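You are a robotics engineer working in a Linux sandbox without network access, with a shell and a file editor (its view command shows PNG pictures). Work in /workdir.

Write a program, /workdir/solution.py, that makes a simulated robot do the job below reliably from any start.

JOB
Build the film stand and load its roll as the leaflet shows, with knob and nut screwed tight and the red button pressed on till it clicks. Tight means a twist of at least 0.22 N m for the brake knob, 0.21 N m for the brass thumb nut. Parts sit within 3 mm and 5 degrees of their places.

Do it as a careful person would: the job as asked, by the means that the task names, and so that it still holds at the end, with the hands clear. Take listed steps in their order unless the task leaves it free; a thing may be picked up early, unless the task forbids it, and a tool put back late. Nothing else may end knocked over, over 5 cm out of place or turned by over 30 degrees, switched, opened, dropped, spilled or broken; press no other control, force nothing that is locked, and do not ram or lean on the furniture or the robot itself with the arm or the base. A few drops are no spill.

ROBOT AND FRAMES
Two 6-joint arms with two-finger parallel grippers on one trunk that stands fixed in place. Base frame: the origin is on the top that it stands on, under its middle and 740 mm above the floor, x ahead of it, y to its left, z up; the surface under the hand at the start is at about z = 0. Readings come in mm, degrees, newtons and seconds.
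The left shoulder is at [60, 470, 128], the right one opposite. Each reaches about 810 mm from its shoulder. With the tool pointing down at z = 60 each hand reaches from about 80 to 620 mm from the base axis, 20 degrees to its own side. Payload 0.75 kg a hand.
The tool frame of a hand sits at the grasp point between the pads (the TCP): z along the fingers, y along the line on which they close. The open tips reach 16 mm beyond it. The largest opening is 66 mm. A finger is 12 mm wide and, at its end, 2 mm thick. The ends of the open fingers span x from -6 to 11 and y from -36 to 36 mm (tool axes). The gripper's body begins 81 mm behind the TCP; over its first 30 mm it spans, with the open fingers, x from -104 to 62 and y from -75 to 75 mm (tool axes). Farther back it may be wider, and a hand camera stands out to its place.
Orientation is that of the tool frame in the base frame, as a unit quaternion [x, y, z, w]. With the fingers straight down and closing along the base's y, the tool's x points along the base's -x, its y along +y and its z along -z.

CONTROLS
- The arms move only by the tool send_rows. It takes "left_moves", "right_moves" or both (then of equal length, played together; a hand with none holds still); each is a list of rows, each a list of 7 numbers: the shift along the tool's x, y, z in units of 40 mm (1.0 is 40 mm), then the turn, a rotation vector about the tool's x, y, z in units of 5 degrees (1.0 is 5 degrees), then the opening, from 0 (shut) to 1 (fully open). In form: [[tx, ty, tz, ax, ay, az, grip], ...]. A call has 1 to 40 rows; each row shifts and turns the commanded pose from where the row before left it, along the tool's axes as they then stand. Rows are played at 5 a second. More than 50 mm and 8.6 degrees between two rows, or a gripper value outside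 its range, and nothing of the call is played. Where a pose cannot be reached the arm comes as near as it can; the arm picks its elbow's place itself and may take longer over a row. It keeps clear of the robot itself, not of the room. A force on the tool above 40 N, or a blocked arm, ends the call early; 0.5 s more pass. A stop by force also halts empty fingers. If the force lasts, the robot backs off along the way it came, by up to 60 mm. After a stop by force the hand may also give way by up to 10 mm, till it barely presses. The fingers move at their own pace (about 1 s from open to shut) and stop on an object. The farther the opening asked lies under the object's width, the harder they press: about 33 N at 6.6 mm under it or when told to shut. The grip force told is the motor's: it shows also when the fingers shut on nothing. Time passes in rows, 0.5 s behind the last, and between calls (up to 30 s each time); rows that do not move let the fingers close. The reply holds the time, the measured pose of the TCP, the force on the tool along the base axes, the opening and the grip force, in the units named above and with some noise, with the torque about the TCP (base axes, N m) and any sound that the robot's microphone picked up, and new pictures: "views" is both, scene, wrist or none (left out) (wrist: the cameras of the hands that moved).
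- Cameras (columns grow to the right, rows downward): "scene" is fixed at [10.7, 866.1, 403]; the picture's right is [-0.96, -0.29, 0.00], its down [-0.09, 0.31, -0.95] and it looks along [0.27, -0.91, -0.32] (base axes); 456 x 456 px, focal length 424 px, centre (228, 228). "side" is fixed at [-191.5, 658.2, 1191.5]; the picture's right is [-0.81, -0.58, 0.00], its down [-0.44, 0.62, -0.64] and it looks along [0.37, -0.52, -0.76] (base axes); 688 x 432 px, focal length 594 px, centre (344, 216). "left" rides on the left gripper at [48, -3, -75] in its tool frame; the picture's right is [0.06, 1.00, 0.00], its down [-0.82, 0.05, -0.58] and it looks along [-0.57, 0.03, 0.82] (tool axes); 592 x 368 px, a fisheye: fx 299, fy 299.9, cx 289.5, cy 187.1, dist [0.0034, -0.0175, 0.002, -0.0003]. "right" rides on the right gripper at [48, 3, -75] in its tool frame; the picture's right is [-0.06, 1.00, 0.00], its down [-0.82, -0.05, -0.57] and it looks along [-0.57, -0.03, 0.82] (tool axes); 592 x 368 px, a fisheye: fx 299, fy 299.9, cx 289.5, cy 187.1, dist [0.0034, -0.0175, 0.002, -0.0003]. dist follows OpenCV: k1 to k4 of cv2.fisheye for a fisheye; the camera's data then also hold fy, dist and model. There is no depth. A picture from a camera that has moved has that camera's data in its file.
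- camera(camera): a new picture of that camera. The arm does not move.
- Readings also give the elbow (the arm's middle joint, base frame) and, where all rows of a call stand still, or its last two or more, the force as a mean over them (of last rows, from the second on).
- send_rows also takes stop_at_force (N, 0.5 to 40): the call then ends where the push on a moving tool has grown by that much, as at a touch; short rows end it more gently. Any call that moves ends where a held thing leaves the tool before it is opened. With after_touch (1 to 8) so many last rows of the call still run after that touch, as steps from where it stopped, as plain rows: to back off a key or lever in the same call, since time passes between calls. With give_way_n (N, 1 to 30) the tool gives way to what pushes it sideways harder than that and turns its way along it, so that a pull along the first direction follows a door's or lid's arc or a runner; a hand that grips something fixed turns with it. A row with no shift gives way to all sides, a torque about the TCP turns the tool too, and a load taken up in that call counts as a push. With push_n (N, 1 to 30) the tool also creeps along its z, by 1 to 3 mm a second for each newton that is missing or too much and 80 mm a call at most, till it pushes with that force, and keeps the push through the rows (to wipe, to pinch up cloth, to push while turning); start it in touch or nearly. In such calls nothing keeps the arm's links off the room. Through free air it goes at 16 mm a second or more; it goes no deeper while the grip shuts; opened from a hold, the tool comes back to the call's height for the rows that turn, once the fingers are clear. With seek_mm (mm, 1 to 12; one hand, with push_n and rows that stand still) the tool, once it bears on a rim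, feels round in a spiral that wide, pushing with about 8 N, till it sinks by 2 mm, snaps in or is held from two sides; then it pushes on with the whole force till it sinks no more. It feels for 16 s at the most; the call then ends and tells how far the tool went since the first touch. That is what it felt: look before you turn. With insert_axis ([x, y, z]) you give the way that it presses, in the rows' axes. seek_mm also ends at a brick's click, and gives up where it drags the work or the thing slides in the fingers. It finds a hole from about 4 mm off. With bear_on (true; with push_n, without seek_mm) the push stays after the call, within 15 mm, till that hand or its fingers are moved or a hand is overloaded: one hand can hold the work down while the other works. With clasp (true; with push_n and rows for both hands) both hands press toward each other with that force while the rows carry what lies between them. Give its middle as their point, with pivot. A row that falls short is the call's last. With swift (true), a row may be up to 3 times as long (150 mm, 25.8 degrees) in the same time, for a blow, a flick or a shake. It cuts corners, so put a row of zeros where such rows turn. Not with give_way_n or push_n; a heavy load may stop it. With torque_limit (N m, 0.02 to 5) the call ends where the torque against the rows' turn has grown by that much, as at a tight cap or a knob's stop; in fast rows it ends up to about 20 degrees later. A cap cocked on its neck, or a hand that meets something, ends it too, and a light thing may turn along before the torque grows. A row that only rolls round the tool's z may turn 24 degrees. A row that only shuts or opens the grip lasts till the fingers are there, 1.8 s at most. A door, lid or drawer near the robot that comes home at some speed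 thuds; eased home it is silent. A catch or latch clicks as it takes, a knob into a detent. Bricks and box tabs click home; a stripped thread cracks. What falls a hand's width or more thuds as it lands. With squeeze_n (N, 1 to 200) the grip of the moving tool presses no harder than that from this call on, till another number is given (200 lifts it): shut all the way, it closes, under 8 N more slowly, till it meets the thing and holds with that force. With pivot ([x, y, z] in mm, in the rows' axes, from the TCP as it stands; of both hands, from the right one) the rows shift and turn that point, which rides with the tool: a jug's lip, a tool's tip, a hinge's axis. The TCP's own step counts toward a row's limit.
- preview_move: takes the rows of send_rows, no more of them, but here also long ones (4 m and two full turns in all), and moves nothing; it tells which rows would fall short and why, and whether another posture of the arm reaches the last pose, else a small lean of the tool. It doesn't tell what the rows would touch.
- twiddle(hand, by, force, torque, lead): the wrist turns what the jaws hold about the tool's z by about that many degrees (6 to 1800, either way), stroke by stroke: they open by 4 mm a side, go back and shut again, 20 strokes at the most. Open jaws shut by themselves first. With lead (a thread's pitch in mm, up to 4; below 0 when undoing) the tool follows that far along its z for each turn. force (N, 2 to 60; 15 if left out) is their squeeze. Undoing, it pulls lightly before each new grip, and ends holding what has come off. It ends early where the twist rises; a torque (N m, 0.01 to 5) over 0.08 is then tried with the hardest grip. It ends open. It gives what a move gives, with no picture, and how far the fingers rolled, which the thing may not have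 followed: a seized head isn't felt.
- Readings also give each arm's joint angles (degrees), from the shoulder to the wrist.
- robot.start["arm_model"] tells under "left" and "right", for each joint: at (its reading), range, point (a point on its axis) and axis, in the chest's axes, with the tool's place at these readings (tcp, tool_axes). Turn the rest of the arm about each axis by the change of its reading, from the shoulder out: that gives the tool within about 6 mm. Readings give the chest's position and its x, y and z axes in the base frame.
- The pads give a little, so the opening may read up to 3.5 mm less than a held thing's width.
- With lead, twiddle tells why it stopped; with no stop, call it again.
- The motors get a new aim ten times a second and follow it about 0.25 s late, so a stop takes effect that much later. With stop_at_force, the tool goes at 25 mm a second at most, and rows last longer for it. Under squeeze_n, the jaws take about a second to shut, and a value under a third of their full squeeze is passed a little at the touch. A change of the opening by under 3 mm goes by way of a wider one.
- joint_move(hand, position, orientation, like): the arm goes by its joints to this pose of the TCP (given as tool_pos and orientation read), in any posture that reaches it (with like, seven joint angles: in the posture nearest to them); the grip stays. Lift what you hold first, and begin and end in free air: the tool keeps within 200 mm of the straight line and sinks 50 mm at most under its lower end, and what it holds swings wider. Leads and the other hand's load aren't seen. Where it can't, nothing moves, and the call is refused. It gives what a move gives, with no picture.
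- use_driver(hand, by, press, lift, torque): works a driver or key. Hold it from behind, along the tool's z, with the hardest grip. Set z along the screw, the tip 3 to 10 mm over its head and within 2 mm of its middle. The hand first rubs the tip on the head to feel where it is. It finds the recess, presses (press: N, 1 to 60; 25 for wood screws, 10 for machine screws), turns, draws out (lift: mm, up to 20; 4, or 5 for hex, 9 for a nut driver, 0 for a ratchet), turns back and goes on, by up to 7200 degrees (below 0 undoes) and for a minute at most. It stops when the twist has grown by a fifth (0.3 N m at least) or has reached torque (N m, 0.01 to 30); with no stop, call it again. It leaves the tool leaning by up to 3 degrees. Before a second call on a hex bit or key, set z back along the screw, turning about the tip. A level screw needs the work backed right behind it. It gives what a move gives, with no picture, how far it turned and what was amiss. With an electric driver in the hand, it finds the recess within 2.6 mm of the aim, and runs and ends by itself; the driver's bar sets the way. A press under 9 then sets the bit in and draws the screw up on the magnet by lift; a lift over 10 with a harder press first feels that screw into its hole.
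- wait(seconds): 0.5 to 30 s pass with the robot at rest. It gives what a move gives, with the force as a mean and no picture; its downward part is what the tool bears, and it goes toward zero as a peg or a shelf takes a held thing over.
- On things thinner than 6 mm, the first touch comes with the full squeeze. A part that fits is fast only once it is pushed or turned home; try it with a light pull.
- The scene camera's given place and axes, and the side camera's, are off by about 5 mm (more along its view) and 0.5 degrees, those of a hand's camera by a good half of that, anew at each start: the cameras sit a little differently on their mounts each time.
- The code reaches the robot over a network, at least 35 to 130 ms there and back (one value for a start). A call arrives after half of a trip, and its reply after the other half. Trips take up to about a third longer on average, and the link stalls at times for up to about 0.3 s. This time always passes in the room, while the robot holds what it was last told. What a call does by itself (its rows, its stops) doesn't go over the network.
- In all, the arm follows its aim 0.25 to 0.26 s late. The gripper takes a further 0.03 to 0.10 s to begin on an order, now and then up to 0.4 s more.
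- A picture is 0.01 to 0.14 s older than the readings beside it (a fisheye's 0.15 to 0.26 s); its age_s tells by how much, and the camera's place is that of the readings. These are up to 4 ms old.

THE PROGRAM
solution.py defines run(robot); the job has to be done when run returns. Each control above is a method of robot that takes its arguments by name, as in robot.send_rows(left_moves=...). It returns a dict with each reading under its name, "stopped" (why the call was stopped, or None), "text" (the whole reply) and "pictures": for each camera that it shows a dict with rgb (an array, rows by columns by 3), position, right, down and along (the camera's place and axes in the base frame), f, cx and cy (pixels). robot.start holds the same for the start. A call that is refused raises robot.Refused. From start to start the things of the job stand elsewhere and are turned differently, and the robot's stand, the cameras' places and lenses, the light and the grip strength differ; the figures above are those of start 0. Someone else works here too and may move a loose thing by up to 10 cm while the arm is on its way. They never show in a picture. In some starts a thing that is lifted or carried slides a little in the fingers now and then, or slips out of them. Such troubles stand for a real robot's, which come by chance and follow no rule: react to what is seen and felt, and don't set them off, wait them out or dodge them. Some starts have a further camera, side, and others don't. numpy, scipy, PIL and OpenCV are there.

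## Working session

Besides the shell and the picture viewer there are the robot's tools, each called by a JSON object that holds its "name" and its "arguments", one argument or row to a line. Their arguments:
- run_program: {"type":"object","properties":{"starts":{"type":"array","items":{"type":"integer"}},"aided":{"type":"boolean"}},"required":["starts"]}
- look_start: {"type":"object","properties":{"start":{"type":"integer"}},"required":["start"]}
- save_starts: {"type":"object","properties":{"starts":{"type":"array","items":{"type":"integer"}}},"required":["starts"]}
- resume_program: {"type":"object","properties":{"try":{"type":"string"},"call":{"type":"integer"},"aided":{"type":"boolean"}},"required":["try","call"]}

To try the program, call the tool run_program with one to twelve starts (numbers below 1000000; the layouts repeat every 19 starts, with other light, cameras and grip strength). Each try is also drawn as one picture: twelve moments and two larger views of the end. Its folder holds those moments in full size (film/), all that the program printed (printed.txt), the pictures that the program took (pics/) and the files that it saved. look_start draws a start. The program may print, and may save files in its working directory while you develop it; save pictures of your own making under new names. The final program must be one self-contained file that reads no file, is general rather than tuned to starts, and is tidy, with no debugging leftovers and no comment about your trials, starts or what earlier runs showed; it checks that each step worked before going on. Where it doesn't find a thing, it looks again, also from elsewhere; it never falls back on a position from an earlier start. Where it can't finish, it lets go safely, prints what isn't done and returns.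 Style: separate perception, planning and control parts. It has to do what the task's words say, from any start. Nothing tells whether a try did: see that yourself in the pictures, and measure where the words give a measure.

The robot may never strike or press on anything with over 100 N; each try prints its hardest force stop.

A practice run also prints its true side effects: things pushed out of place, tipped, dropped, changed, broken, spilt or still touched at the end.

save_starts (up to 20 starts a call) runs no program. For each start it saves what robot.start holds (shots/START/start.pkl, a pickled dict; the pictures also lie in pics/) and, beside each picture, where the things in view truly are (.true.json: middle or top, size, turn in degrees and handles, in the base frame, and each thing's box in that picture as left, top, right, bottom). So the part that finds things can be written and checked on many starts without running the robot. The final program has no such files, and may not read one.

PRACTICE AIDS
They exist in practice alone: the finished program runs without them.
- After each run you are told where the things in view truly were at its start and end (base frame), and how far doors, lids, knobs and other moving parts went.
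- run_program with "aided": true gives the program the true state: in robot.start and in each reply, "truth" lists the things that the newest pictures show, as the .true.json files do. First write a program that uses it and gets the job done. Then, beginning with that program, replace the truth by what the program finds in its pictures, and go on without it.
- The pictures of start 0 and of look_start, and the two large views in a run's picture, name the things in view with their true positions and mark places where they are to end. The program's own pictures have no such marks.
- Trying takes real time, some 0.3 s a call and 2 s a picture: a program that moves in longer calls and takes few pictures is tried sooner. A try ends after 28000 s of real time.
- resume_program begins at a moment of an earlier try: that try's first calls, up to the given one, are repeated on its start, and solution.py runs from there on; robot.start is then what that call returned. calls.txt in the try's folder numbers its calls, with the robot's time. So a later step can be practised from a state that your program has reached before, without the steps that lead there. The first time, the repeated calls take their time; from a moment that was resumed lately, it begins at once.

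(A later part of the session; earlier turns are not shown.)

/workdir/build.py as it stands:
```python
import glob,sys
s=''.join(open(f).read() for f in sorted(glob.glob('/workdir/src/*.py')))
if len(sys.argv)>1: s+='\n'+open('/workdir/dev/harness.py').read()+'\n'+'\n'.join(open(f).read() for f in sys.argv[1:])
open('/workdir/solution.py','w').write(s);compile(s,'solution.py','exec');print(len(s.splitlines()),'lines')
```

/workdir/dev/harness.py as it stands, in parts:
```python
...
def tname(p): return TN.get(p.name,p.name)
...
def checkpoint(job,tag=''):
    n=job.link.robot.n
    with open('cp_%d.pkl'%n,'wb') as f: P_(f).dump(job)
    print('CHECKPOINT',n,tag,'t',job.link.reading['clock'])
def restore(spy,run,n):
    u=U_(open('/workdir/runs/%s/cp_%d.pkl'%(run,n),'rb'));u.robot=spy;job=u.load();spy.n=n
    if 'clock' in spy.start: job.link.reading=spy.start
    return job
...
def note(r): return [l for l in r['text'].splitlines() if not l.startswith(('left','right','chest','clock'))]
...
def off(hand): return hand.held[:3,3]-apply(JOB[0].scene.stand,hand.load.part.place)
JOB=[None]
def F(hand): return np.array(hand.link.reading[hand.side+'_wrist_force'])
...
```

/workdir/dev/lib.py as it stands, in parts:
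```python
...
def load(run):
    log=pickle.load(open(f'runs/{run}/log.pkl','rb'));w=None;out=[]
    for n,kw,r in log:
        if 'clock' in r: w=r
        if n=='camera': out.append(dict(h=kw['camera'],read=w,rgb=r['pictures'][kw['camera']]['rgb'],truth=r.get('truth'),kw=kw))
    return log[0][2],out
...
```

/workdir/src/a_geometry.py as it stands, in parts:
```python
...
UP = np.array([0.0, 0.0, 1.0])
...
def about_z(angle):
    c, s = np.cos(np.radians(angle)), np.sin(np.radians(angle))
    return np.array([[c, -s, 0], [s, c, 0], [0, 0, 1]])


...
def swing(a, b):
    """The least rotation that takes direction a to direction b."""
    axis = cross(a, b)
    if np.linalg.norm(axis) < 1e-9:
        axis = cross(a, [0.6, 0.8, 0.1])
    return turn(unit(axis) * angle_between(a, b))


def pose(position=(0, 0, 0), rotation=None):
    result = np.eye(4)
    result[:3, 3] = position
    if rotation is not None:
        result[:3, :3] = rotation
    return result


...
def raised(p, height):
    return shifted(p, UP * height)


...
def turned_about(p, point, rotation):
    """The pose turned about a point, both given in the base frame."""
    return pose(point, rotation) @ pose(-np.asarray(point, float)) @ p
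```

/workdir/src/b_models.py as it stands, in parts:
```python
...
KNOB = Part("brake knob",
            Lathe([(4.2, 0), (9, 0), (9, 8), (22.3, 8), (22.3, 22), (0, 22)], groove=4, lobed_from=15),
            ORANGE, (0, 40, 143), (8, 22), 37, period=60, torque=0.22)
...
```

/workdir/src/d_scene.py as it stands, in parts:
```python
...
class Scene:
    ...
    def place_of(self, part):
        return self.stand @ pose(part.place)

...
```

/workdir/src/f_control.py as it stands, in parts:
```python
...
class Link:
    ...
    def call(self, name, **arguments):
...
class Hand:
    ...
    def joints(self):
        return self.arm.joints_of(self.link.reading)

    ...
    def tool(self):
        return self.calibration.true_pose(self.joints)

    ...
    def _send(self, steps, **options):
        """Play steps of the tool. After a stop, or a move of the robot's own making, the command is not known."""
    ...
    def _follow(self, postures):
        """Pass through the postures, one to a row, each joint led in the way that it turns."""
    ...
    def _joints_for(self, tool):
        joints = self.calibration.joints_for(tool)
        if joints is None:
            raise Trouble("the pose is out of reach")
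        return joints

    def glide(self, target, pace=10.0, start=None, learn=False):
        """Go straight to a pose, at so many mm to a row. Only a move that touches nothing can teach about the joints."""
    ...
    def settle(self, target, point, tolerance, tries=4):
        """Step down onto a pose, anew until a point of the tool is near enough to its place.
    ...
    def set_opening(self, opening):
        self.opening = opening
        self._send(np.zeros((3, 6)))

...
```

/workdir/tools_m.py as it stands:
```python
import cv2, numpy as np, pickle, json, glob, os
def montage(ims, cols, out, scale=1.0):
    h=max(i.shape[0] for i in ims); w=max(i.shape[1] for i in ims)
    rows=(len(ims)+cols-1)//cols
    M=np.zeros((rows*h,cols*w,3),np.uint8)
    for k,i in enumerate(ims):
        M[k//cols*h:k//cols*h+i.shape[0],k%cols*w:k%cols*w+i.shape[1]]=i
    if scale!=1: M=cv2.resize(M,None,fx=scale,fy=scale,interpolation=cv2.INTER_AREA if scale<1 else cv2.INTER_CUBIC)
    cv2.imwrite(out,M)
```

```bash
cd /workdir; cat runs/014_start7/printed.txt; tail -12 runs/014_start7/calls.txt
```

```text
   settle n198 miss [-0.37 -0.16  0.1 ] bias [ 0.12  0.13 -0.96  0.01  0.69  0.18]
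coax n 198 t 386.1 tool [-0.37 -0.16 25.1 ] q6 39.1 F [ 17.  -21.    6.8] T [0.23, 0.1, 0.06] w 56.4 
   [199 twiddle stopped: the grip shut on nothing]
tw n 199 t 408.9 tool [-0.73  3.59 27.05] q6 172.9 F [ 3.3 -2.8  1.4] T [0.25, 0.06, 0.01] w 0.0 ['heard: thud', 'fingers rolled: 110.0', 'strokes: 2', 'stopped: the grip shut on nothing']
    true [304.0, 60.0, 26.0] -161.0 41 [403.0, 0.0, 82.0] -90.0
   [201 twiddle stopped: the jaws are shut, and hold nothing]
tw n 201 t 411.2 tool [-0.73  3.49 26.94] q6 172.8 F [ 2.2 -3.   2.2] T [0.19, 0.04, -0.02] w 0.0 ['fingers rolled: 0.0', 'strokes: 0', 'stopped: the jaws are shut, and hold nothing']
    true [304.0, 60.0, 26.0] -161.0 41 [403.0, 0.0, 82.0] -90.0
   [203 twiddle stopped: the jaws are shut, and hold nothing]
tw n 203 t 413.4 tool [-0.73  3.49 26.94] q6 172.8 F [ 1.4 -2.4  1.6] T [0.19, 0.08, 0.01] w 0.0 ['fingers rolled: 0.0', 'strokes: 0', 'stopped: the jaws are shut, and hold nothing']
    true [304.0, 60.0, 26.0] -161.0 41 [403.0, 0.0, 82.0] -90.0
   [205 twiddle stopped: the jaws are shut, and hold nothing]
tw n 205 t 415.6 tool [-0.63  3.49 26.95] q6 172.9 F [ 1.7 -2.1  1.2] T [0.13, 0.02, 0.05] w 0.0 ['fingers rolled: 0.0', 'strokes: 0', 'stopped: the jaws are shut, and hold nothing']
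    true [304.0, 60.0, 26.0] -161.0 41 [403.0, 0.0, 82.0] -90.0
   [207 twiddle stopped: the jaws are shut, and hold nothing]
tw n 207 t 417.9 tool [-0.63  3.49 26.85] q6 172.9 F [ 2.  -2.4  1.2] T [0.13, 0.03, -0.03] w 0.0 ['fingers rolled: 0.0', 'strokes: 0', 'stopped: the jaws are shut, and hold nothing']
    true [304.0, 60.0, 26.0] -161.0 41 [403.0, 0.0, 82.0] -90.0
CHECKPOINT 208 tight t 417.9
197 384.4 s send_rows
198 386.1 s send_rows
199 408.9 s twiddle
200 409.0 s camera
201 411.2 s twiddle
202 411.3 s camera
203 413.4 s twiddle
204 413.6 s camera
205 415.6 s twiddle
206 415.8 s camera
207 417.9 s twiddle
208 418.0 s camera
```

```bash
cd /workdir && cat > dev/e5.py <<'E'
def state(hand,tag,r=None):
    R=hand.link.reading;print(tag,'n',hand.link.robot.n,'t',R['clock'],'tool',hand.tool[:3,3]-JOB[0].scene.place_of(KNOB)[:3,3],'off',off(hand),'q6 %.1f'%hand.joints[5],'F',F(hand),'T',R[hand.side+'_wrist_torque'],'w',hand.width,note(r) if r else '')
def tr(job,hand,part):
    job.link.call('camera',camera=hand.side);t=job.link.robot.truth[tname(part)];print('    true',t['centre'],t['yaw'],t['tilt'],job.link.robot.truth['film stand base']['centre'],job.link.robot.truth['film stand base']['yaw'])
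def experiment(spy):
    job=JOB[0]=restore(spy,'013_start7',194);hand=job.hands['left'];part=KNOB
    place=job.scene.place_of(part);w=hand.held;c=w[:3,3].copy()
    goal=raised(hand.tool,-4)
    def at(a): return turned_about(goal,c,about_z(-a))
    def spin(a,b):
        hand._follow([hand._joints_for(at(x)) for x in np.linspace(a,b,1+int(abs(a-b)/7.5)+1)[1:]])
    for a,b in ((0,-95),(-95,-190),(-190,-110),(-110,-30),(-30,45),(45,120)):
        spin(a,b);state(hand,'spin %d'%b);tr(job,hand,part)
    checkpoint(job,'started')
    hand.glide(raised(at(120),14),pace=3);state(hand,'pull');tr(job,hand,part)
E
python3 build.py dev/e5.py
```

```text
1782 lines
```

{"name": "resume_program", "arguments": {
  "try": "013_start7",
  "call": 194,
  "aided": true
}}

```text
start 7: the program ran to its end; ended at 383 s after 2 calls; force stops 0; side effects: fs knob is still touched; picture: runs/015_start7/film.png
truly, at the start (base frame, mm): brake disc middle [261.0, -147.0, 16.0], turned -109.0 degrees; lower core plug middle [542.0, 316.0, 21.0], turned -58.0 degrees; bundling film roll middle [452.0, -153.0, 52.0], turned 85.0 degrees; upper core plug middle [264.0, -30.0, 25.0], turned 52.0 degrees; collar middle [236.0, -231.0, 20.0], turned -141.0 degrees; guide roller middle [315.0, 119.0, 56.0], turned -99.0 degrees; bridge bar middle [459.0, -289.0, 17.0], turned 137.0 degrees; brake knob middle [399.0, 343.0, 13.0], turned 138.0 degrees; brass thumb nut middle [265.0, -362.0, 8.0], turned -45.0 degrees; film catch button middle [271.0, 108.0, 21.0], turned -13.0 degrees; folded teal t-shirt middle [270.0, 770.0, 31.0], turned -89.0 degrees; folded teal t-shirt middle [273.0, 774.0, 10.0], turned -91.0 degrees
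truly, at the end (base frame, mm): brake disc middle [408.0, 36.0, 35.0], turned -79.0 degrees; lower core plug middle [408.0, 35.0, 51.0], turned -101.0 degrees; bundling film roll middle [411.0, 34.0, 87.0], turned 26.0 degrees; upper core plug middle [412.0, 33.0, 125.0], turned 86.0 degrees; collar middle [408.0, -44.0, 37.0], turned -88.0 degrees; guide roller middle [410.0, -47.0, 89.0], turned -115.0 degrees; bridge bar middle [413.0, -7.0, 141.0], turned -90.0 degrees; brake knob middle [413.0, 32.0, 166.0], turned 33.0 degrees; brass thumb nut middle [265.0, -362.0, 8.0], turned -45.0 degrees; film catch button middle [271.0, 108.0, 21.0], turned -13.0 degrees; film stand base middle [410.0, -6.0, 86.0], turned -90.0 degrees; film stand board middle [383.0, 0.0, 13.0], turned -90.0 degrees; film stand leaflet middle [643.0, 0.0, 133.0], turned -90.0 degrees
spin -95 n 195 t 383.0 tool [-33.36 -14.67  35.  ] off [-29.29 -14.35  11.82] q6 -56.9 F [-5.4  1.7  9.5] T [0.04, -0.11, -0.01] w 0.3 
    true [406.0, 27.0, 167.0] 38.0 4 [404.0, -10.0, 87.0] -85.0
Traceback (most recent call last):
  File "solution.py", line 1749, in run
    try: experiment(spy)
         ~~~~~~~~~~^^^^^
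  File "solution.py", line 1780, in experiment
    spin(a,b);state(hand,'spin %d'%b);tr(job,hand,part)
    ~~~~^^^^^
  File "solution.py", line 1778, in spin
    hand._follow([hand._joints_for(at(x)) for x in np.linspace(a,b,1+int(abs(a-b)/7.5)+1)[1:]])
                  ~~~~~~~~~~~~~~~~^^^^^^^
  File "solution.py", line 1530, in _joints_for
    raise Trouble("the pose is out of reach")
<run_path>.Trouble: the pose is out of reach
```

```bash
cd /workdir && cat > tmp/t30.py <<'E'
exec(open('dev/lib.py').read())
log=pickle.load(open('runs/015_start7/log.pkl','rb'))
for n,kw,r in log:
    print(n,r['text'] if n!='camera' else '');
    if 'left_moves' in kw: print(np.array(kw['left_moves'])*[40,40,40,5,5,5,66])
E
python3 tmp/t30.py | grep -v '^right'
```

```text
start taken
send_rows clock: 383.0
left_tool_pos: [366.6, 21.4, 177.4]
left_orientation: [-0.008, 1.0, -0.007, 0.023]
left_wrist_force: [-5.4, 1.7, 9.5]
left_wrist_torque: [0.04, -0.11, -0.01]
left_width: 0.3
left_finger_force: 22.6
left_joint angles: [56.3, 41.3, 0.0, 36.6, -1.9, 99.9, 56.9]
left_elbow: [194.8, 268.0, 314.0]
left joints allow a turn about the tool's z of: [230.0, -110.0]
chest position: [0.2, -0.0, 127.8]
chest axes: [[1.0, 0.0, 0.0002], [0.0, 1.0, -0.0001], [-0.0002, 0.0001, 1.0]]
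[[-2.57 -2.69 -9.19 -1.02 -1.48 -7.43  0.  ]
 [ 0.01 -0.6  -0.04 -0.23 -0.05 -7.29  0.  ]
 [ 0.01 -0.6  -0.04 -0.23 -0.05 -7.29  0.  ]
 [ 0.   -0.6  -0.04 -0.23 -0.05 -7.29  0.  ]
 [-0.   -0.6  -0.04 -0.23 -0.05 -7.29  0.  ]
 [-0.   -0.6  -0.03 -0.23 -0.05 -7.3   0.  ]
 [-0.   -0.6  -0.03 -0.23 -0.05 -7.3   0.  ]
 [-1.35 -1.09  6.51 -0.41  0.61 -7.29  0.  ]
 [ 0.01 -0.61 -0.02 -0.23 -0.05 -7.3   0.  ]
 [ 0.02 -0.61 -0.01 -0.23 -0.05 -7.3   0.  ]
 [ 0.02 -0.61 -0.01 -0.23 -0.05 -7.31  0.  ]
 [ 0.03 -0.6   0.   -0.23 -0.05 -7.31  0.  ]
 [ 0.03 -0.59  0.01 -0.23 -0.04 -7.31  0.  ]
 [ 0.    0.    0.    0.    0.    0.    0.  ]]
camera 
```

View /workdir/runs/015_start7/film.png

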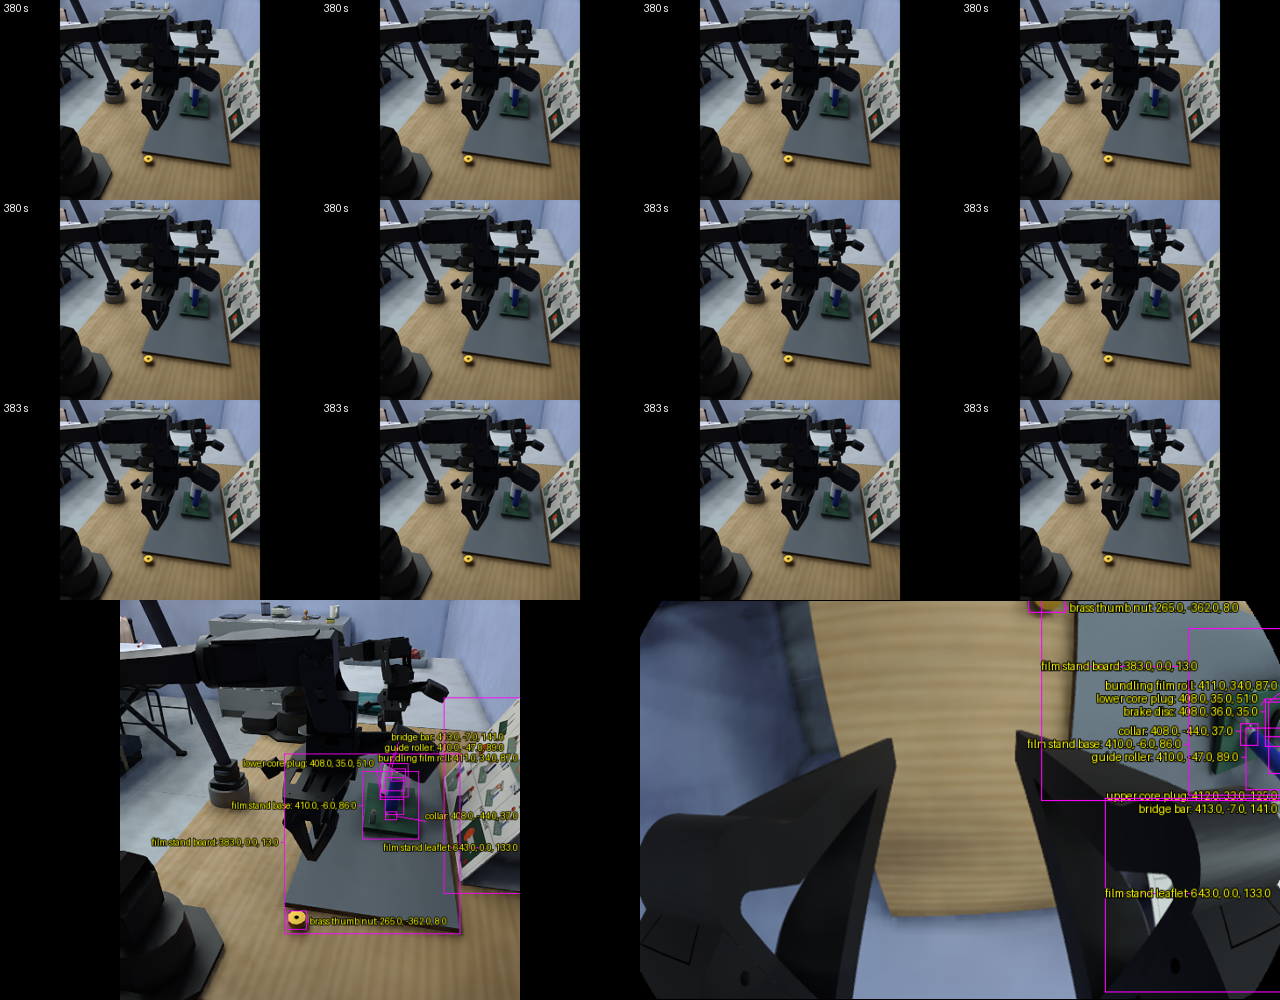

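```bash
cd /workdir && python3 - <<'E'
s=open('dev/e5.py').read()
a=s.index('    for a,b in ((0')
s=s[:a]+'''    A=[0,8,16,24,32,40,55,70,85,100,115,100,85,70,55,40,25,10,0,-8,-16,-24,-32]
    for a,b in zip(A,A[1:]):
        spin(a,b);state(hand,'spin %d'%b);tr(job,hand,part)
        if abs(hand.link.reading['left_wrist_torque'][2])>0.4: break
'''
open('dev/e5.py','w').write(s)
E
python3 build.py dev/e5.py
```

```text
1782 lines
```

{"name": "resume_program", "arguments": {
  "try": "013_start7",
  "call": 194,
  "aided": true
}}

```text
start 7: the program ran to its end; ended at 391 s after 16 calls; force stops 0; side effects: fs knob is still touched; picture: runs/016_start7/film.png
truly, at the start (base frame, mm): brake disc middle [261.0, -147.0, 16.0], turned -109.0 degrees; lower core plug middle [542.0, 316.0, 21.0], turned -58.0 degrees; bundling film roll middle [452.0, -153.0, 52.0], turned 85.0 degrees; upper core plug middle [264.0, -30.0, 25.0], turned 52.0 degrees; collar middle [236.0, -231.0, 20.0], turned -141.0 degrees; guide roller middle [315.0, 119.0, 56.0], turned -99.0 degrees; bridge bar middle [459.0, -289.0, 17.0], turned 137.0 degrees; brake knob middle [399.0, 343.0, 13.0], turned 138.0 degrees; brass thumb nut middle [265.0, -362.0, 8.0], turned -45.0 degrees; film catch button middle [271.0, 108.0, 21.0], turned -13.0 degrees; folded teal t-shirt middle [270.0, 770.0, 31.0], turned -89.0 degrees; folded teal t-shirt middle [273.0, 774.0, 10.0], turned -91.0 degrees
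truly, at the end (base frame, mm): brake disc middle [403.0, 40.0, 30.0], turned -80.0 degrees; lower core plug middle [403.0, 40.0, 45.0], turned -102.0 degrees; bundling film roll middle [404.0, 41.0, 82.0], turned 25.0 degrees; upper core plug middle [403.0, 41.0, 119.0], turned 85.0 degrees; collar middle [403.0, -39.0, 34.0], turned -88.0 degrees; guide roller middle [403.0, -40.0, 86.0], turned -116.0 degrees; bridge bar middle [403.0, 1.0, 137.0], turned -90.0 degrees; brake knob middle [403.0, 40.0, 160.0], turned -55.0 degrees; brass thumb nut middle [265.0, -362.0, 8.0], turned -45.0 degrees; film catch button middle [271.0, 108.0, 21.0], turned -13.0 degrees; film stand base middle [403.0, 0.0, 82.0], turned -90.0 degrees; film stand board middle [383.0, 0.0, 13.0], turned -90.0 degrees; film stand leaflet middle [643.0, 0.0, 133.0], turned -90.0 degrees
spin 8 n 195 t 380.8 tool [ 0.04  3.22 28.5 ] off [-0.29 -1.49  5.44] q6 47.7 F [-2.4  5.1  2.7] T [0.32, 0.26, 0.07] w 35.4 
    true [403.0, 40.0, 160.0] 22.0 0 [403.0, 0.0, 82.0] -90.0
spin 16 n 197 t 382.1 tool [ 0.39  3.32 28.22] off [-0.54 -1.19  5.14] q6 55.8 F [-12.8  16.6  -5.2] T [-0.25, -0.07, 0.07] w 35.4 
    true [403.0, 40.0, 160.0] 14.0 0 [403.0, 0.0, 82.0] -90.0
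spin 24 n 199 t 383.5 tool [ 0.97  3.04 28.17] off [-0.66 -1.2   5.08] q6 64.1 F [-15.2  18.5  -5.7] T [-0.41, -0.23, 0.03] w 35.4 
    true [403.0, 40.0, 160.0] 6.0 0 [403.0, 0.0, 82.0] -90.0
spin 32 n 201 t 384.8 tool [ 1.35  2.94 28.17] off [-0.72 -1.15  5.08] q6 71.7 F [-13.2  15.6  -4.1] T [0.16, 0.11, 0.09] w 35.4 
    true [403.0, 40.0, 160.0] -2.0 0 [403.0, 0.0, 82.0] -90.0
spin 40 n 203 t 386.1 tool [ 2.07  2.58 28.02] off [-0.62 -1.05  4.92] q6 79.8 F [-13.7  17.6  -5.1] T [0.03, -0.07, 0.1] w 35.4 
    true [403.0, 40.0, 160.0] -10.0 0 [403.0, 0.0, 82.0] -90.0
spin 55 n 205 t 387.6 tool [ 2.83  1.82 28.04] off [-0.66 -0.9   4.93] q6 94.9 F [ 3.9 -2.9  7.5] T [-0.01, 0.07, 0.0] w 35.4 
    true [403.0, 40.0, 160.0] -25.0 0 [403.0, 0.0, 82.0] -90.0
spin 70 n 207 t 389.2 tool [ 3.87  0.67 28.26] off [-0.19 -0.97  5.14] q6 110.0 F [ 5.4 -6.4  9.7] T [-0.04, 0.04, 0.04] w 35.4 
    true [403.0, 40.0, 160.0] -40.0 0 [403.0, 0.0, 82.0] -90.0
spin 85 n 209 t 390.7 tool [ 4.33 -0.74 28.42] off [ 0.1  -1.42  5.28] q6 124.5 F [ 7.1 -8.7 10.4] T [0.45, 0.32, 0.02] w 35.4 
    true [403.0, 40.0, 160.0] -55.0 0 [403.0, 0.0, 82.0] -90.0
Traceback (most recent call last):
  File "solution.py", line 1749, in run
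    try: experiment(spy)
         ~~~~~~~~~~^^^^^
  File "solution.py", line 1781, in experiment
    spin(a,b);state(hand,'spin %d'%b);tr(job,hand,part)
    ~~~~^^^^^
  File "solution.py", line 1778, in spin
    hand._follow([hand._joints_for(at(x)) for x in np.linspace(a,b,1+int(abs(a-b)/7.5)+1)[1:]])
                  ~~~~~~~~~~~~~~~~^^^^^^^
  File "solution.py", line 1530, in _joints_for
    raise Trouble("the pose is out of reach")
<run_path>.Trouble: the pose is out of reach
```

```bash
cd /workdir; cat runs/016_start7/printed.txt | head -24
```

```text
spin 8 n 195 t 380.8 tool [ 0.04  3.22 28.5 ] off [-0.29 -1.49  5.44] q6 47.7 F [-2.4  5.1  2.7] T [0.32, 0.26, 0.07] w 35.4 
    true [403.0, 40.0, 160.0] 22.0 0 [403.0, 0.0, 82.0] -90.0
spin 16 n 197 t 382.1 tool [ 0.39  3.32 28.22] off [-0.54 -1.19  5.14] q6 55.8 F [-12.8  16.6  -5.2] T [-0.25, -0.07, 0.07] w 35.4 
    true [403.0, 40.0, 160.0] 14.0 0 [403.0, 0.0, 82.0] -90.0
spin 24 n 199 t 383.5 tool [ 0.97  3.04 28.17] off [-0.66 -1.2   5.08] q6 64.1 F [-15.2  18.5  -5.7] T [-0.41, -0.23, 0.03] w 35.4 
    true [403.0, 40.0, 160.0] 6.0 0 [403.0, 0.0, 82.0] -90.0
spin 32 n 201 t 384.8 tool [ 1.35  2.94 28.17] off [-0.72 -1.15  5.08] q6 71.7 F [-13.2  15.6  -4.1] T [0.16, 0.11, 0.09] w 35.4 
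    true [403.0, 40.0, 160.0] -2.0 0 [403.0, 0.0, 82.0] -90.0
spin 40 n 203 t 386.1 tool [ 2.07  2.58 28.02] off [-0.62 -1.05  4.92] q6 79.8 F [-13.7  17.6  -5.1] T [0.03, -0.07, 0.1] w 35.4 
    true [403.0, 40.0, 160.0] -10.0 0 [403.0, 0.0, 82.0] -90.0
spin 55 n 205 t 387.6 tool [ 2.83  1.82 28.04] off [-0.66 -0.9   4.93] q6 94.9 F [ 3.9 -2.9  7.5] T [-0.01, 0.07, 0.0] w 35.4 
    true [403.0, 40.0, 160.0] -25.0 0 [403.0, 0.0, 82.0] -90.0
spin 70 n 207 t 389.2 tool [ 3.87  0.67 28.26] off [-0.19 -0.97  5.14] q6 110.0 F [ 5.4 -6.4  9.7] T [-0.04, 0.04, 0.04] w 35.4 
    true [403.0, 40.0, 160.0] -40.0 0 [403.0, 0.0, 82.0] -90.0
spin 85 n 209 t 390.7 tool [ 4.33 -0.74 28.42] off [ 0.1  -1.42  5.28] q6 124.5 F [ 7.1 -8.7 10.4] T [0.45, 0.32, 0.02] w 35.4 
    true [403.0, 40.0, 160.0] -55.0 0 [403.0, 0.0, 82.0] -90.0
Traceback (most recent call last):
  File "solution.py", line 1749, in run
    try: experiment(spy)
         ~~~~~~~~~~^^^^^
  File "solution.py", line 1781, in experiment
    spin(a,b);state(hand,'spin %d'%b);tr(job,hand,part)
    ~~~~^^^^^
  File "solution.py", line 1778, in spin
```

```bash
cd /workdir && python3 - <<'E'
s=open('dev/e5.py').read()
a=s.index('    place=job')
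s=s[:a]+'''    place=job.scene.place_of(part)
    def roll(angle,pace,**o):
        n=int(np.ceil(abs(angle)/pace));return hand._send([[0,0,0,0,0,angle/n]]*n,**o)
    r=roll(120,8,pivot=hand.load.pose[:3,3].tolist());state(hand,'first',r);tr(job,hand,part)
    hand.set_opening(62)
    R=hand.tool[:3,:3];R=swing(R[:,2],-UP)@R;goal=pose(place[:3,3]+UP*(5.5+17),R)
    hand.settle(goal,(0,0,0),0.7);state(hand,'coax')
    for k in range(9):
        back=60*int((hand.joints[5]+165)/60)
        hand.opening=62;roll(-back,24);state(hand,'back')
        hand.set_opening(0);state(hand,'shut')
        r=roll(min(300,162-hand.joints[5]),10,torque_limit=0.15);state(hand,'stroke',r);tr(job,hand,part)
        if r['stopped']: break
        hand.set_opening(62)
    checkpoint(job,'seat')
    for k in range(14):
        r=roll(1.0,1);state(hand,'step');tr(job,hand,part)
        if abs(r['left_wrist_torque'][2])>0.6: break
'''
open('dev/e5.py','w').write(s)
E
python3 build.py dev/e5.py
```

```text
1791 lines
```

{"name": "resume_program", "arguments": {
  "try": "013_start7",
  "call": 194,
  "aided": true
}}

```text
start 7: the program ran to its end; ended at 502 s after 68 calls; force stops 0; side effects: fs knob is still touched; picture: runs/017_start7/film.png
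truly, at the start (base frame, mm): brake disc middle [261.0, -147.0, 16.0], turned -109.0 degrees; lower core plug middle [542.0, 316.0, 21.0], turned -58.0 degrees; bundling film roll middle [452.0, -153.0, 52.0], turned 85.0 degrees; upper core plug middle [264.0, -30.0, 25.0], turned 52.0 degrees; collar middle [236.0, -231.0, 20.0], turned -141.0 degrees; guide roller middle [315.0, 119.0, 56.0], turned -99.0 degrees; bridge bar middle [459.0, -289.0, 17.0], turned 137.0 degrees; brake knob middle [399.0, 343.0, 13.0], turned 138.0 degrees; brass thumb nut middle [265.0, -362.0, 8.0], turned -45.0 degrees; film catch button middle [271.0, 108.0, 21.0], turned -13.0 degrees; folded teal t-shirt middle [270.0, 770.0, 31.0], turned -89.0 degrees; folded teal t-shirt middle [273.0, 774.0, 10.0], turned -91.0 degrees
truly, at the end (base frame, mm): brake disc middle [403.0, 40.0, 30.0], turned -79.0 degrees; lower core plug middle [402.0, 41.0, 45.0], turned -101.0 degrees; bundling film roll middle [403.0, 41.0, 82.0], turned 26.0 degrees; upper core plug middle [403.0, 41.0, 119.0], turned 85.0 degrees; collar middle [403.0, -39.0, 34.0], turned -88.0 degrees; guide roller middle [403.0, -40.0, 86.0], turned -116.0 degrees; bridge bar middle [402.0, 1.0, 137.0], turned -90.0 degrees; brake knob middle [403.0, 40.0, 153.0], turned -14.0 degrees; brass thumb nut middle [265.0, -362.0, 8.0], turned -45.0 degrees; film catch button middle [271.0, 108.0, 21.0], turned -13.0 degrees; film stand base middle [403.0, 0.0, 82.0], turned -90.0 degrees; film stand board middle [383.0, 0.0, 13.0], turned -90.0 degrees; film stand leaflet middle [643.0, 0.0, 133.0], turned -90.0 degrees
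 [403.0, 0.0, 82.0] -90.0
step n 237 t 490.5 tool [-0.93  0.55 31.08] off [-4.45  0.07  7.82] q6 132.0 F [-7.7  8.9  0.2] T [-0.16, -0.17, 0.1] w 35.1 
    true [403.0, 40.0, 153.0] -3.0 0 [403.0, 0.0, 82.0] -90.0
step n 239 t 491.4 tool [-0.92  0.56 31.1 ] off [-4.49  0.18  7.84] q6 133.0 F [-13.8  17.8  -5.3] T [-0.45, -0.29, 0.21] w 35.1 
    true [403.0, 40.0, 153.0] -3.0 0 [403.0, 0.0, 82.0] -90.0
step n 241 t 492.4 tool [-0.91  0.67 31.1 ] off [-4.48  0.34  7.84] q6 133.9 F [-9.5 10.8 -3.7] T [-0.2, -0.31, 0.2] w 35.1 
    true [403.0, 40.0, 153.0] -4.0 0 [403.0, 0.0, 82.0] -90.0
step n 243 t 493.3 tool [-0.8   0.58 31.09] off [-4.33  0.3   7.82] q6 134.8 F [ 12.1 -17.9  10.7] T [0.37, 0.36, 0.19] w 35.1 
    true [403.0, 40.0, 153.0] -5.0 0 [403.0, 0.0, 82.0] -90.0
step n 245 t 494.2 tool [-0.88  0.59 31.12] off [-4.51  0.46  7.87] q6 135.6 F [-15.1  18.9  -5.6] T [-0.45, -0.24, 0.21] w 35.1 
    true [403.0, 40.0, 153.0] -6.0 0 [403.0, 0.0, 82.0] -90.0
step n 247 t 495.1 tool [-0.78  0.49 31.11] off [-4.36  0.35  7.84] q6 136.3 F [ 12.9 -16.6  11.1] T [0.3, 0.39, 0.15] w 35.1 
    true [403.0, 40.0, 153.0] -7.0 0 [403.0, 0.0, 82.0] -90.0
step n 249 t 495.9 tool [-0.87  0.6  31.11] off [-4.45  0.53  7.84] q6 137.6 F [-14.9  19.3  -4.6] T [-0.64, -0.01, 0.17] w 35.1 
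    true [403.0, 40.0, 153.0] -8.0 0 [403.0, 0.0, 82.0] -90.0
step n 251 t 496.9 tool [-0.86  0.71 31.01] off [-4.44  0.73  7.75] q6 138.5 F [-10.7  13.8  -2.9] T [-0.34, -0.2, 0.22] w 35.1 
    true [403.0, 40.0, 153.0] -9.0 0 [403.0, 0.0, 82.0] -90.0
step n 253 t 497.8 tool [-0.75  0.61 31.11] off [-4.32  0.69  7.85] q6 139.3 F [ 11.7 -16.9  11.3] T [0.34, 0.39, 0.2] w 35.1 
    true [403.0, 40.0, 153.0] -10.0 0 [403.0, 0.0, 82.0] -90.0
step n 255 t 498.7 tool [-0.84  0.62 31.1 ] off [-4.36  0.75  7.83] q6 140.3 F [-6.4  8.2 -1. ] T [-0.54, 0.13, 0.21] w 35.1 
    true [403.0, 40.0, 153.0] -11.0 0 [403.0, 0.0, 82.0] -90.0
step n 257 t 499.6 tool [-0.73  0.63 31.1 ] off [-4.25  0.83  7.83] q6 141.6 F [ 12.9 -17.   10.8] T [0.45, 0.09, 0.24] w 35.1 
    true [403.0, 40.0, 153.0] -12.0 0 [403.0, 0.0, 82.0] -90.0
step n 259 t 500.5 tool [-0.72  0.73 31.1 ] off [-4.24  0.97  7.83] q6 142.3 F [-14.3  17.3  -5.8] T [-0.27, -0.34, 0.26] w 35.1 
    true [403.0, 40.0, 153.0] -13.0 0 [403.0, 0.0, 82.0] -90.0
step n 261 t 501.4 tool [-0.81  0.73 30.98] off [-4.27  1.03  7.71] q6 143.4 F [-6.4  7.2  0.4] T [-0.22, -0.17, 0.23] w 35.1 
    true [403.0, 40.0, 153.0] -14.0 0 [403.0, 0.0, 82.0] -90.0
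```

```bash
cd /workdir; cat runs/017_start7/printed.txt | head -40 | cut -c1-260
```

```text
first n 195 t 383.2 tool [ 3.3  -1.36 27.14] off [-0.14 -0.49  3.87] q6 159.6 F [-10.2  14.1  -4.4] T [-0.26, -0.03, 0.07] w 35.4 []
    true [403.0, 40.0, 160.0] -90.0 0 [403.0, 0.0, 82.0] -90.0
   settle n200 miss [ 0.61 -0.28 -3.81] bias [-0.09 -0.15 -0.08 -0.14 -0.04 -0.11]
coax n 200 t 389.3 tool [ 0.61 -0.28 18.69] off [-2.75  1.42 -4.54] q6 160.0 F [ 11.3 -14.9   1.2] T [-0.11, -0.02, -0.02] w 62.4 
back n 201 t 392.5 tool [ 0.97  0.09 23.46] off [0.85 3.75 0.21] q6 -139.5 F [  8.8 -11.4   2.7] T [0.16, 0.05, 0.01] w 62.4 
shut n 202 t 394.1 tool [ 0.44  1.09 23.87] off [0.26 4.77 0.62] q6 -139.9 F [ 14.7 -19.6   7.9] T [0.38, 0.3, 0.03] w 35.4 
stroke n 203 t 400.7 tool [-1.02  0.7  22.8 ] off [-4.44  2.35 -0.43] q6 159.4 F [ 11.5 -16.    8. ] T [0.22, 0.29, 0.02] w 35.1 []
    true [403.0, 40.0, 159.0] -30.0 0 [403.0, 0.0, 82.0] -90.0
back n 206 t 405.6 tool [ 0.45  0.68 18.7 ] off [ 0.22  4.49 -4.53] q6 -139.7 F [ 15.3 -19.9   4.1] T [0.05, 0.07, 0.02] w 62.1 
shut n 207 t 407.2 tool [ 0.53  1.38 20.98] off [ 0.31  5.17 -2.24] q6 -140.1 F [  8.5 -12.3   0.2] T [0.2, 0.12, 0.0] w 35.1 
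stroke n 208 t 415.8 tool [-1.41  0.9  20.44] off [-4.93  2.76 -2.76] q6 159.3 F [-1.4  0.8  0.4] T [-0.08, -0.35, 0.06] w 35.1 []
    true [403.0, 40.0, 158.0] 30.0 0 [403.0, 0.0, 82.0] -90.0
back n 211 t 420.7 tool [ 0.67 -0.11 19.9 ] off [ 0.4   3.68 -3.33] q6 -139.9 F [ 7.6 -9.6 -1. ] T [-0.19, -0.13, -0.01] w 62.1 
shut n 212 t 422.3 tool [ 0.66  0.29 20.41] off [ 0.35  4.04 -2.83] q6 -139.9 F [ 16.7 -21.5   6.4] T [0.41, 0.33, 0.03] w 35.4 
stroke n 213 t 428.9 tool [-0.51  0.5  19.39] off [-3.86  2.27 -3.84] q6 159.4 F [-4.7  5.4 -4.9] T [0.05, -0.49, 0.08] w 35.4 []
    true [403.0, 40.0, 157.0] 90.0 0 [403.0, 0.0, 82.0] -90.0
back n 216 t 433.8 tool [ 1.26  0.01 25.15] off [1.12 3.6  1.89] q6 -139.9 F [ 11.2 -15.5   4.5] T [0.15, 0.14, 0.02] w 62.4 
shut n 217 t 435.4 tool [ 0.16 -0.01 25.43] off [0.08 3.58 2.17] q6 -140.0 F [ 14.9 -18.7   9.1] T [0.39, 0.43, -0.03] w 35.4 
stroke n 218 t 443.2 tool [-0.22  0.51 24.16] off [-3.52  2.08  0.91] q6 159.5 F [ 13.  -16.2   7.4] T [0.32, 0.02, 0.06] w 35.4 []
    true [403.0, 40.0, 156.0] 151.0 0 [403.0, 0.0, 82.0] -90.0
back n 221 t 448.2 tool [ 0.76  0.1  27.53] off [0.69 3.62 4.26] q6 -139.8 F [ 5.7 -7.3  3.7] T [0.2, 0.14, 0.01] w 62.4 
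shut n 222 t 449.8 tool [ 0.57 -0.09 27.04] off [0.44 3.46 3.77] q6 -140.1 F [-11.9  13.7  -3.2] T [-0.27, -0.52, 0.02] w 35.4 
stroke n 223 t 456.4 tool [-0.03  0.5  25.81] off [-3.25  1.84  2.54] q6 159.3 F [-12.9  16.6  -6.7] T [-0.35, 0.05, 0.06] w 35.1 []
    true [403.0, 40.0, 155.0] -149.0 0 [403.0, 0.0, 82.0] -90.0
back n 226 t 461.4 tool [ 0.85  0.51 32.39] off [0.87 3.94 9.11] q6 -139.9 F [-11.4  15.9  -6.2] T [-0.2, -0.04, -0.02] w 62.1 
shut n 227 t 463.0 tool [ 0.35  0.61 32.4 ] off [0.33 4.07 9.12] q6 -140.2 F [-11.1  14.8   0. ] T [-0.22, -0.14, -0.02] w 35.4 
stroke n 228 t 472.0 tool [-0.74  0.8  30.89] off [-3.94  2.03  7.61] q6 159.1 F [-13.   17.7  -2.7] T [-0.56, 0.0, 0.03] w 35.1 []
    true [403.0, 40.0, 154.0] -90.0 0 [403.0, 0.0, 82.0] -90.0
back n 231 t 477.0 tool [ 0.54  1.   32.18] off [0.61 4.43 8.89] q6 -140.2 F [-12.3  15.1  -5.2] T [-0.19, -0.08, -0.01] w 62.1 
shut n 232 t 478.6 tool [ 0.14  0.7  32.08] off [0.22 4.12 8.79] q6 -140.1 F [-0.9  0.8  3.6] T [0.07, 0.12, -0.04] w 35.4 
   [233 send_rows stopped: stopped in row 28 (left hand): the torque grew by the amount asked; the commanded pose is now the measured one]
stroke n 233 t 488.7 tool [-0.82  0.56 31.09] off [-4.34  0.12  7.82] q6 132.0 F [ 11.1 -15.5   8.6] T [0.48, 0.12, -0.13] w 35.1 ['stopped in row 28 (left hand): the torque grew by the amount asked; the commanded pose is now the measured one']
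    true [403.0, 40.0, 153.0] -2.0 0 [403.0, 0.0, 82.0] -90.0
CHECKPOINT 234 seat t 488.7
step n 235 t 489.6 tool [-0.93  0.55 31.09] off [-4.44  0.1   7.82] q6 131.8 F [-14.3  17.7  -6.3] T [-0.4, -0.29, 0.01] w 35.1 
    true [403.0, 40.0, 153.0] -2.0 0 [403.0, 0.0, 82.0] -90.0
step n 237 t 490.5 tool [-0.93  0.55 31.08] off [-4.45  0.07  7.82] q6 132.0 F [-7.7  8.9  0.2] T [-0.16, -0.17, 0.1] w 35.1 
    true [403.0, 40.0, 153.0] -3.0 0 [403.0, 0.0, 82.0] -90.0
step n 239 t 491.4 tool [-0.92  0.56 31.1 ] off [-4.49  0.18  7.84] q6 133.0 F [-13.8  17.8  -5.3] T [-0.45, -0.29, 0.21] w 35.1 
    true [403.0, 40.0, 153.0] -3.0 0 [403.0, 0.0, 82.0] -90.0
```

```bash
cd /workdir && python3 - <<'E'
s=open('dev/e5.py').read()
a=s.index('def experiment')
s=s[:a]+'''def experiment(spy):
    job=JOB[0]=restore(spy,'017_start7',234);hand=job.hands['left'];part=KNOB
    def roll(angle,pace,**o):
        n=int(np.ceil(abs(angle)/pace));return hand._send([[0,0,0,0,0,angle/n]]*n,**o)
    hand.set_opening(62);roll(-240,24)
    place=job.scene.place_of(part);R=hand.tool[:3,:3];R=swing(R[:,2],-UP)@R;goal=pose(place[:3,3]+UP*18,R)
    hand.settle(goal,(0,0,0),0.7);state(hand,'coax');hand.set_opening(0)
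    for k in range(24):
        r=hand._send([[0,0,0,0,0,3]]*2+[[0]*6]*3);job.link.call('camera',camera='left');t=spy.truth[tname(part)];b=spy.truth['film stand base']
        print(k,'q6 %.1f'%hand.joints[5],'z %.1f'%(hand.tool[2,3]-143),F(hand),r['left_wrist_torque'],hand.width,t['yaw'],b['centre'],b['yaw'],note(r))
        if abs(r['left_wrist_torque'][2])>0.9 or abs(b['yaw']+90)>6: break
'''
open('dev/e5.py','w').write(s)
E
python3 build.py dev/e5.py
```

```text
1782 lines
```

{"name": "resume_program", "arguments": {
  "try": "017_start7",
  "call": 234,
  "aided": true
}}

```text
start 7: the program ran to its end; ended at 540 s after 52 calls; force stops 0; side effects: fs knob is still touched; picture: runs/018_start7/film.png
truly, at the start (base frame, mm): brake disc middle [261.0, -147.0, 16.0], turned -109.0 degrees; lower core plug middle [542.0, 316.0, 21.0], turned -58.0 degrees; bundling film roll middle [452.0, -153.0, 52.0], turned 85.0 degrees; upper core plug middle [264.0, -30.0, 25.0], turned 52.0 degrees; collar middle [236.0, -231.0, 20.0], turned -141.0 degrees; guide roller middle [315.0, 119.0, 56.0], turned -99.0 degrees; bridge bar middle [459.0, -289.0, 17.0], turned 137.0 degrees; brake knob middle [399.0, 343.0, 13.0], turned 138.0 degrees; brass thumb nut middle [265.0, -362.0, 8.0], turned -45.0 degrees; film catch button middle [271.0, 108.0, 21.0], turned -13.0 degrees; folded teal t-shirt middle [270.0, 770.0, 31.0], turned -89.0 degrees; folded teal t-shirt middle [273.0, 774.0, 10.0], turned -91.0 degrees
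truly, at the end (base frame, mm): brake disc middle [402.0, 41.0, 30.0], turned -82.0 degrees; lower core plug middle [401.0, 41.0, 45.0], turned -104.0 degrees; bundling film roll middle [402.0, 42.0, 82.0], turned 23.0 degrees; upper core plug middle [401.0, 42.0, 119.0], turned 83.0 degrees; collar middle [398.0, -38.0, 34.0], turned -90.0 degrees; guide roller middle [398.0, -39.0, 86.0], turned -118.0 degrees; bridge bar middle [399.0, 2.0, 137.0], turned -92.0 degrees; brake knob middle [402.0, 41.0, 152.0], turned -123.0 degrees; brass thumb nut middle [265.0, -362.0, 8.0], turned -45.0 degrees; film catch button middle [271.0, 109.0, 21.0], turned -13.0 degrees; film stand base middle [400.0, 1.0, 82.0], turned -92.0 degrees; film stand board middle [383.0, 1.0, 13.0], turned -90.0 degrees; film stand leaflet middle [643.0, 0.0, 133.0], turned -90.0 degrees
   settle n241 miss [-0.46 -0.57  0.49] bias [-0.09 -1.12  0.99 -0.25 -0.53 -0.03]
coax n 241 t 500.3 tool [-0.46 -0.57 18.49] off [ 1.31  2.77 -4.74] q6 -108.7 F [ 18.2 -22.5   7. ] T [0.15, 0.21, -0.02] w 62.1 
0 q6 -104.1 z 19.0 [ -8.6  12.  -10.2] [-0.33, -0.28, 0.17] 35.1 -7.0 [403.0, 0.0, 82.0] -90.0 []
1 q6 -98.0 z 19.0 [-7.1  9.2 -9.4] [-0.23, -0.24, 0.19] 35.1 -13.0 [403.0, 1.0, 82.0] -90.0 []
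2 q6 -91.8 z 18.9 [ 19.8 -26.9   5.9] [0.51, 0.31, 0.28] 35.1 -19.0 [403.0, 1.0, 82.0] -90.0 []
3 q6 -85.8 z 19.0 [-1.8  1.8 -6.7] [-0.22, -0.17, 0.23] 35.1 -25.0 [403.0, 1.0, 82.0] -90.0 []
4 q6 -80.2 z 18.9 [  9.4 -12.8  -0.1] [0.1, 0.03, 0.26] 35.1 -31.0 [403.0, 1.0, 82.0] -90.0 []
5 q6 -74.4 z 18.9 [ 0.  -0.2 -5.3] [-0.23, -0.2, 0.29] 35.1 -37.0 [403.0, 1.0, 82.0] -90.0 []
6 q6 -68.4 z 18.8 [ 6.1 -9.9 -0.2] [0.03, -0.08, 0.34] 35.1 -43.0 [403.0, 1.0, 82.0] -90.0 []
7 q6 -62.5 z 18.8 [-16.   18.2 -14.4] [-0.41, -0.38, 0.34] 35.1 -48.0 [403.0, 1.0, 82.0] -90.0 []
8 q6 -56.7 z 18.8 [ 18.5 -24.7   7. ] [0.57, 0.2, 0.32] 35.1 -54.0 [403.0, 1.0, 82.0] -90.0 []
9 q6 -51.0 z 18.8 [-14.5  17.6 -14.9] [-0.49, -0.41, 0.35] 35.1 -60.0 [403.0, 1.0, 82.0] -90.0 []
10 q6 -45.2 z 18.8 [ 15.  -22.3   3.5] [0.33, 0.1, 0.45] 35.1 -66.0 [403.0, 1.0, 82.0] -90.0 []
11 q6 -39.2 z 18.8 [ 14.8 -21.7   3. ] [0.2, 0.04, 0.48] 35.1 -71.0 [403.0, 1.0, 82.0] -90.0 []
12 q6 -33.7 z 18.8 [ 15.7 -21.7   5.7] [0.23, 0.29, 0.49] 35.1 -77.0 [403.0, 1.0, 82.0] -90.0 []
13 q6 -27.9 z 18.8 [ 12.4 -18.7   0.3] [0.15, 0.0, 0.52] 35.1 -83.0 [403.0, 1.0, 82.0] -90.0 []
14 q6 -22.3 z 18.8 [-13.7  16.1 -13.7] [-0.36, -0.36, 0.56] 35.1 -88.0 [403.0, 1.0, 82.0] -90.0 []
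15 q6 -16.4 z 18.8 [  8.3 -11.8  -0.9] [-0.13, 0.29, 0.57] 35.1 -94.0 [403.0, 1.0, 82.0] -90.0 []
16 q6 -10.7 z 18.8 [ 16.5 -23.5   4.7] [0.35, -0.05, 0.69] 35.1 -100.0 [403.0, 1.0, 82.0] -90.0 []
17 q6 -5.0 z 18.8 [ 16.  -21.1   3.1] [0.06, 0.34, 0.71] 35.4 -105.0 [403.0, 1.0, 82.0] -90.0 []
18 q6 2.3 z 18.9 [  8.8 -12.5  -0.6] [0.13, -0.08, 0.52] 35.4 -112.0 [403.0, 1.0, 82.0] -90.0 []
19 q6 7.9 z 19.2 [-10.7  12.7 -11.2] [-0.2, -0.05, 0.67] 35.4 -117.0 [401.0, 1.0, 82.0] -91.0 []
20 q6 12.5 z 19.5 [-3.3  3.5 -2.2] [-0.07, -0.06, 0.85] 35.7 -121.0 [401.0, 1.0, 82.0] -91.0 []
21 q6 17.3 z 19.6 [-11.7  12.7 -11.6] [-0.29, -0.44, 0.98] 36.3 -123.0 [400.0, 1.0, 82.0] -92.0 []
```

```bash
cd /workdir; cat runs/018_start7/printed.txt | head -12 | cut -c1-260
```

```text
   settle n241 miss [-0.46 -0.57  0.49] bias [-0.09 -1.12  0.99 -0.25 -0.53 -0.03]
coax n 241 t 500.3 tool [-0.46 -0.57 18.49] off [ 1.31  2.77 -4.74] q6 -108.7 F [ 18.2 -22.5   7. ] T [0.15, 0.21, -0.02] w 62.1 
0 q6 -104.1 z 19.0 [ -8.6  12.  -10.2] [-0.33, -0.28, 0.17] 35.1 -7.0 [403.0, 0.0, 82.0] -90.0 []
1 q6 -98.0 z 19.0 [-7.1  9.2 -9.4] [-0.23, -0.24, 0.19] 35.1 -13.0 [403.0, 1.0, 82.0] -90.0 []
2 q6 -91.8 z 18.9 [ 19.8 -26.9   5.9] [0.51, 0.31, 0.28] 35.1 -19.0 [403.0, 1.0, 82.0] -90.0 []
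3 q6 -85.8 z 19.0 [-1.8  1.8 -6.7] [-0.22, -0.17, 0.23] 35.1 -25.0 [403.0, 1.0, 82.0] -90.0 []
4 q6 -80.2 z 18.9 [  9.4 -12.8  -0.1] [0.1, 0.03, 0.26] 35.1 -31.0 [403.0, 1.0, 82.0] -90.0 []
5 q6 -74.4 z 18.9 [ 0.  -0.2 -5.3] [-0.23, -0.2, 0.29] 35.1 -37.0 [403.0, 1.0, 82.0] -90.0 []
6 q6 -68.4 z 18.8 [ 6.1 -9.9 -0.2] [0.03, -0.08, 0.34] 35.1 -43.0 [403.0, 1.0, 82.0] -90.0 []
7 q6 -62.5 z 18.8 [-16.   18.2 -14.4] [-0.41, -0.38, 0.34] 35.1 -48.0 [403.0, 1.0, 82.0] -90.0 []
8 q6 -56.7 z 18.8 [ 18.5 -24.7   7. ] [0.57, 0.2, 0.32] 35.1 -54.0 [403.0, 1.0, 82.0] -90.0 []
9 q6 -51.0 z 18.8 [-14.5  17.6 -14.9] [-0.49, -0.41, 0.35] 35.1 -60.0 [403.0, 1.0, 82.0] -90.0 []
```

```bash
cd /workdir && python3 - <<'E'
import pickle
log=pickle.load(open('runs/014_start7/log.pkl','rb'))
for n,kw,r in log:
    if n=='twiddle': print({k:v for k,v in r.items() if k not in('text','pictures','truth')});break
log=pickle.load(open('runs/012_start7/log.pkl','rb'))
for i,(n,kw,r) in enumerate(log):
    x=[l for l in r['text'].splitlines() if not l.startswith(('left','right','chest','clock','taken'))]
    if x and i: print(i,n,x)
E
```

```text
{'stopped': 'the grip shut on nothing', 'clock': 408.9, 'left_tool_pos': [400.2, 38.2, 169.4], 'left_orientation': [0.924, -0.381, 0.018, -0.002], 'left_wrist_force': [3.3, -2.8, 1.4], 'left_mean force': [3.02, -3.98, 2.3], 'left_wrist_torque': [0.25, 0.06, 0.01], 'left_width': 0.0, 'left_finger_force': 0.6, 'left_joint angles': [52.2, 44.0, 0.0, 33.1, -1.2, 101.1, -172.9], 'left_elbow': [213.9, 271.0, 302.1], 'right_tool_pos': [319.7, -457.1, 260.2], 'right_orientation': [0.008, 1.0, -0.016, -0.019], 'right_wrist_force': [1.4, 0.5, 0.1], 'right_mean force': [1.37, 0.14, 0.06], 'right_wrist_torque': [0.0, -0.02, 0.07], 'right_width': 38.1, 'right_finger_force':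 0.2, 'right_joint angles': [4.1, -17.0, 0.0, 101.8, -1.6, 97.5, 4.8], 'right_elbow': [29.0, -472.0, 432.2], 'chest position': [0.2, -0.0, 127.8], 'chest axes': [[1.0, 0.0, 0.0], [0.0, 1.0, 0.0], [0.0, 0.0, 1.0]], 'heard': 'thud', 'fingers rolled': 110.0, 'strokes': 2}
```

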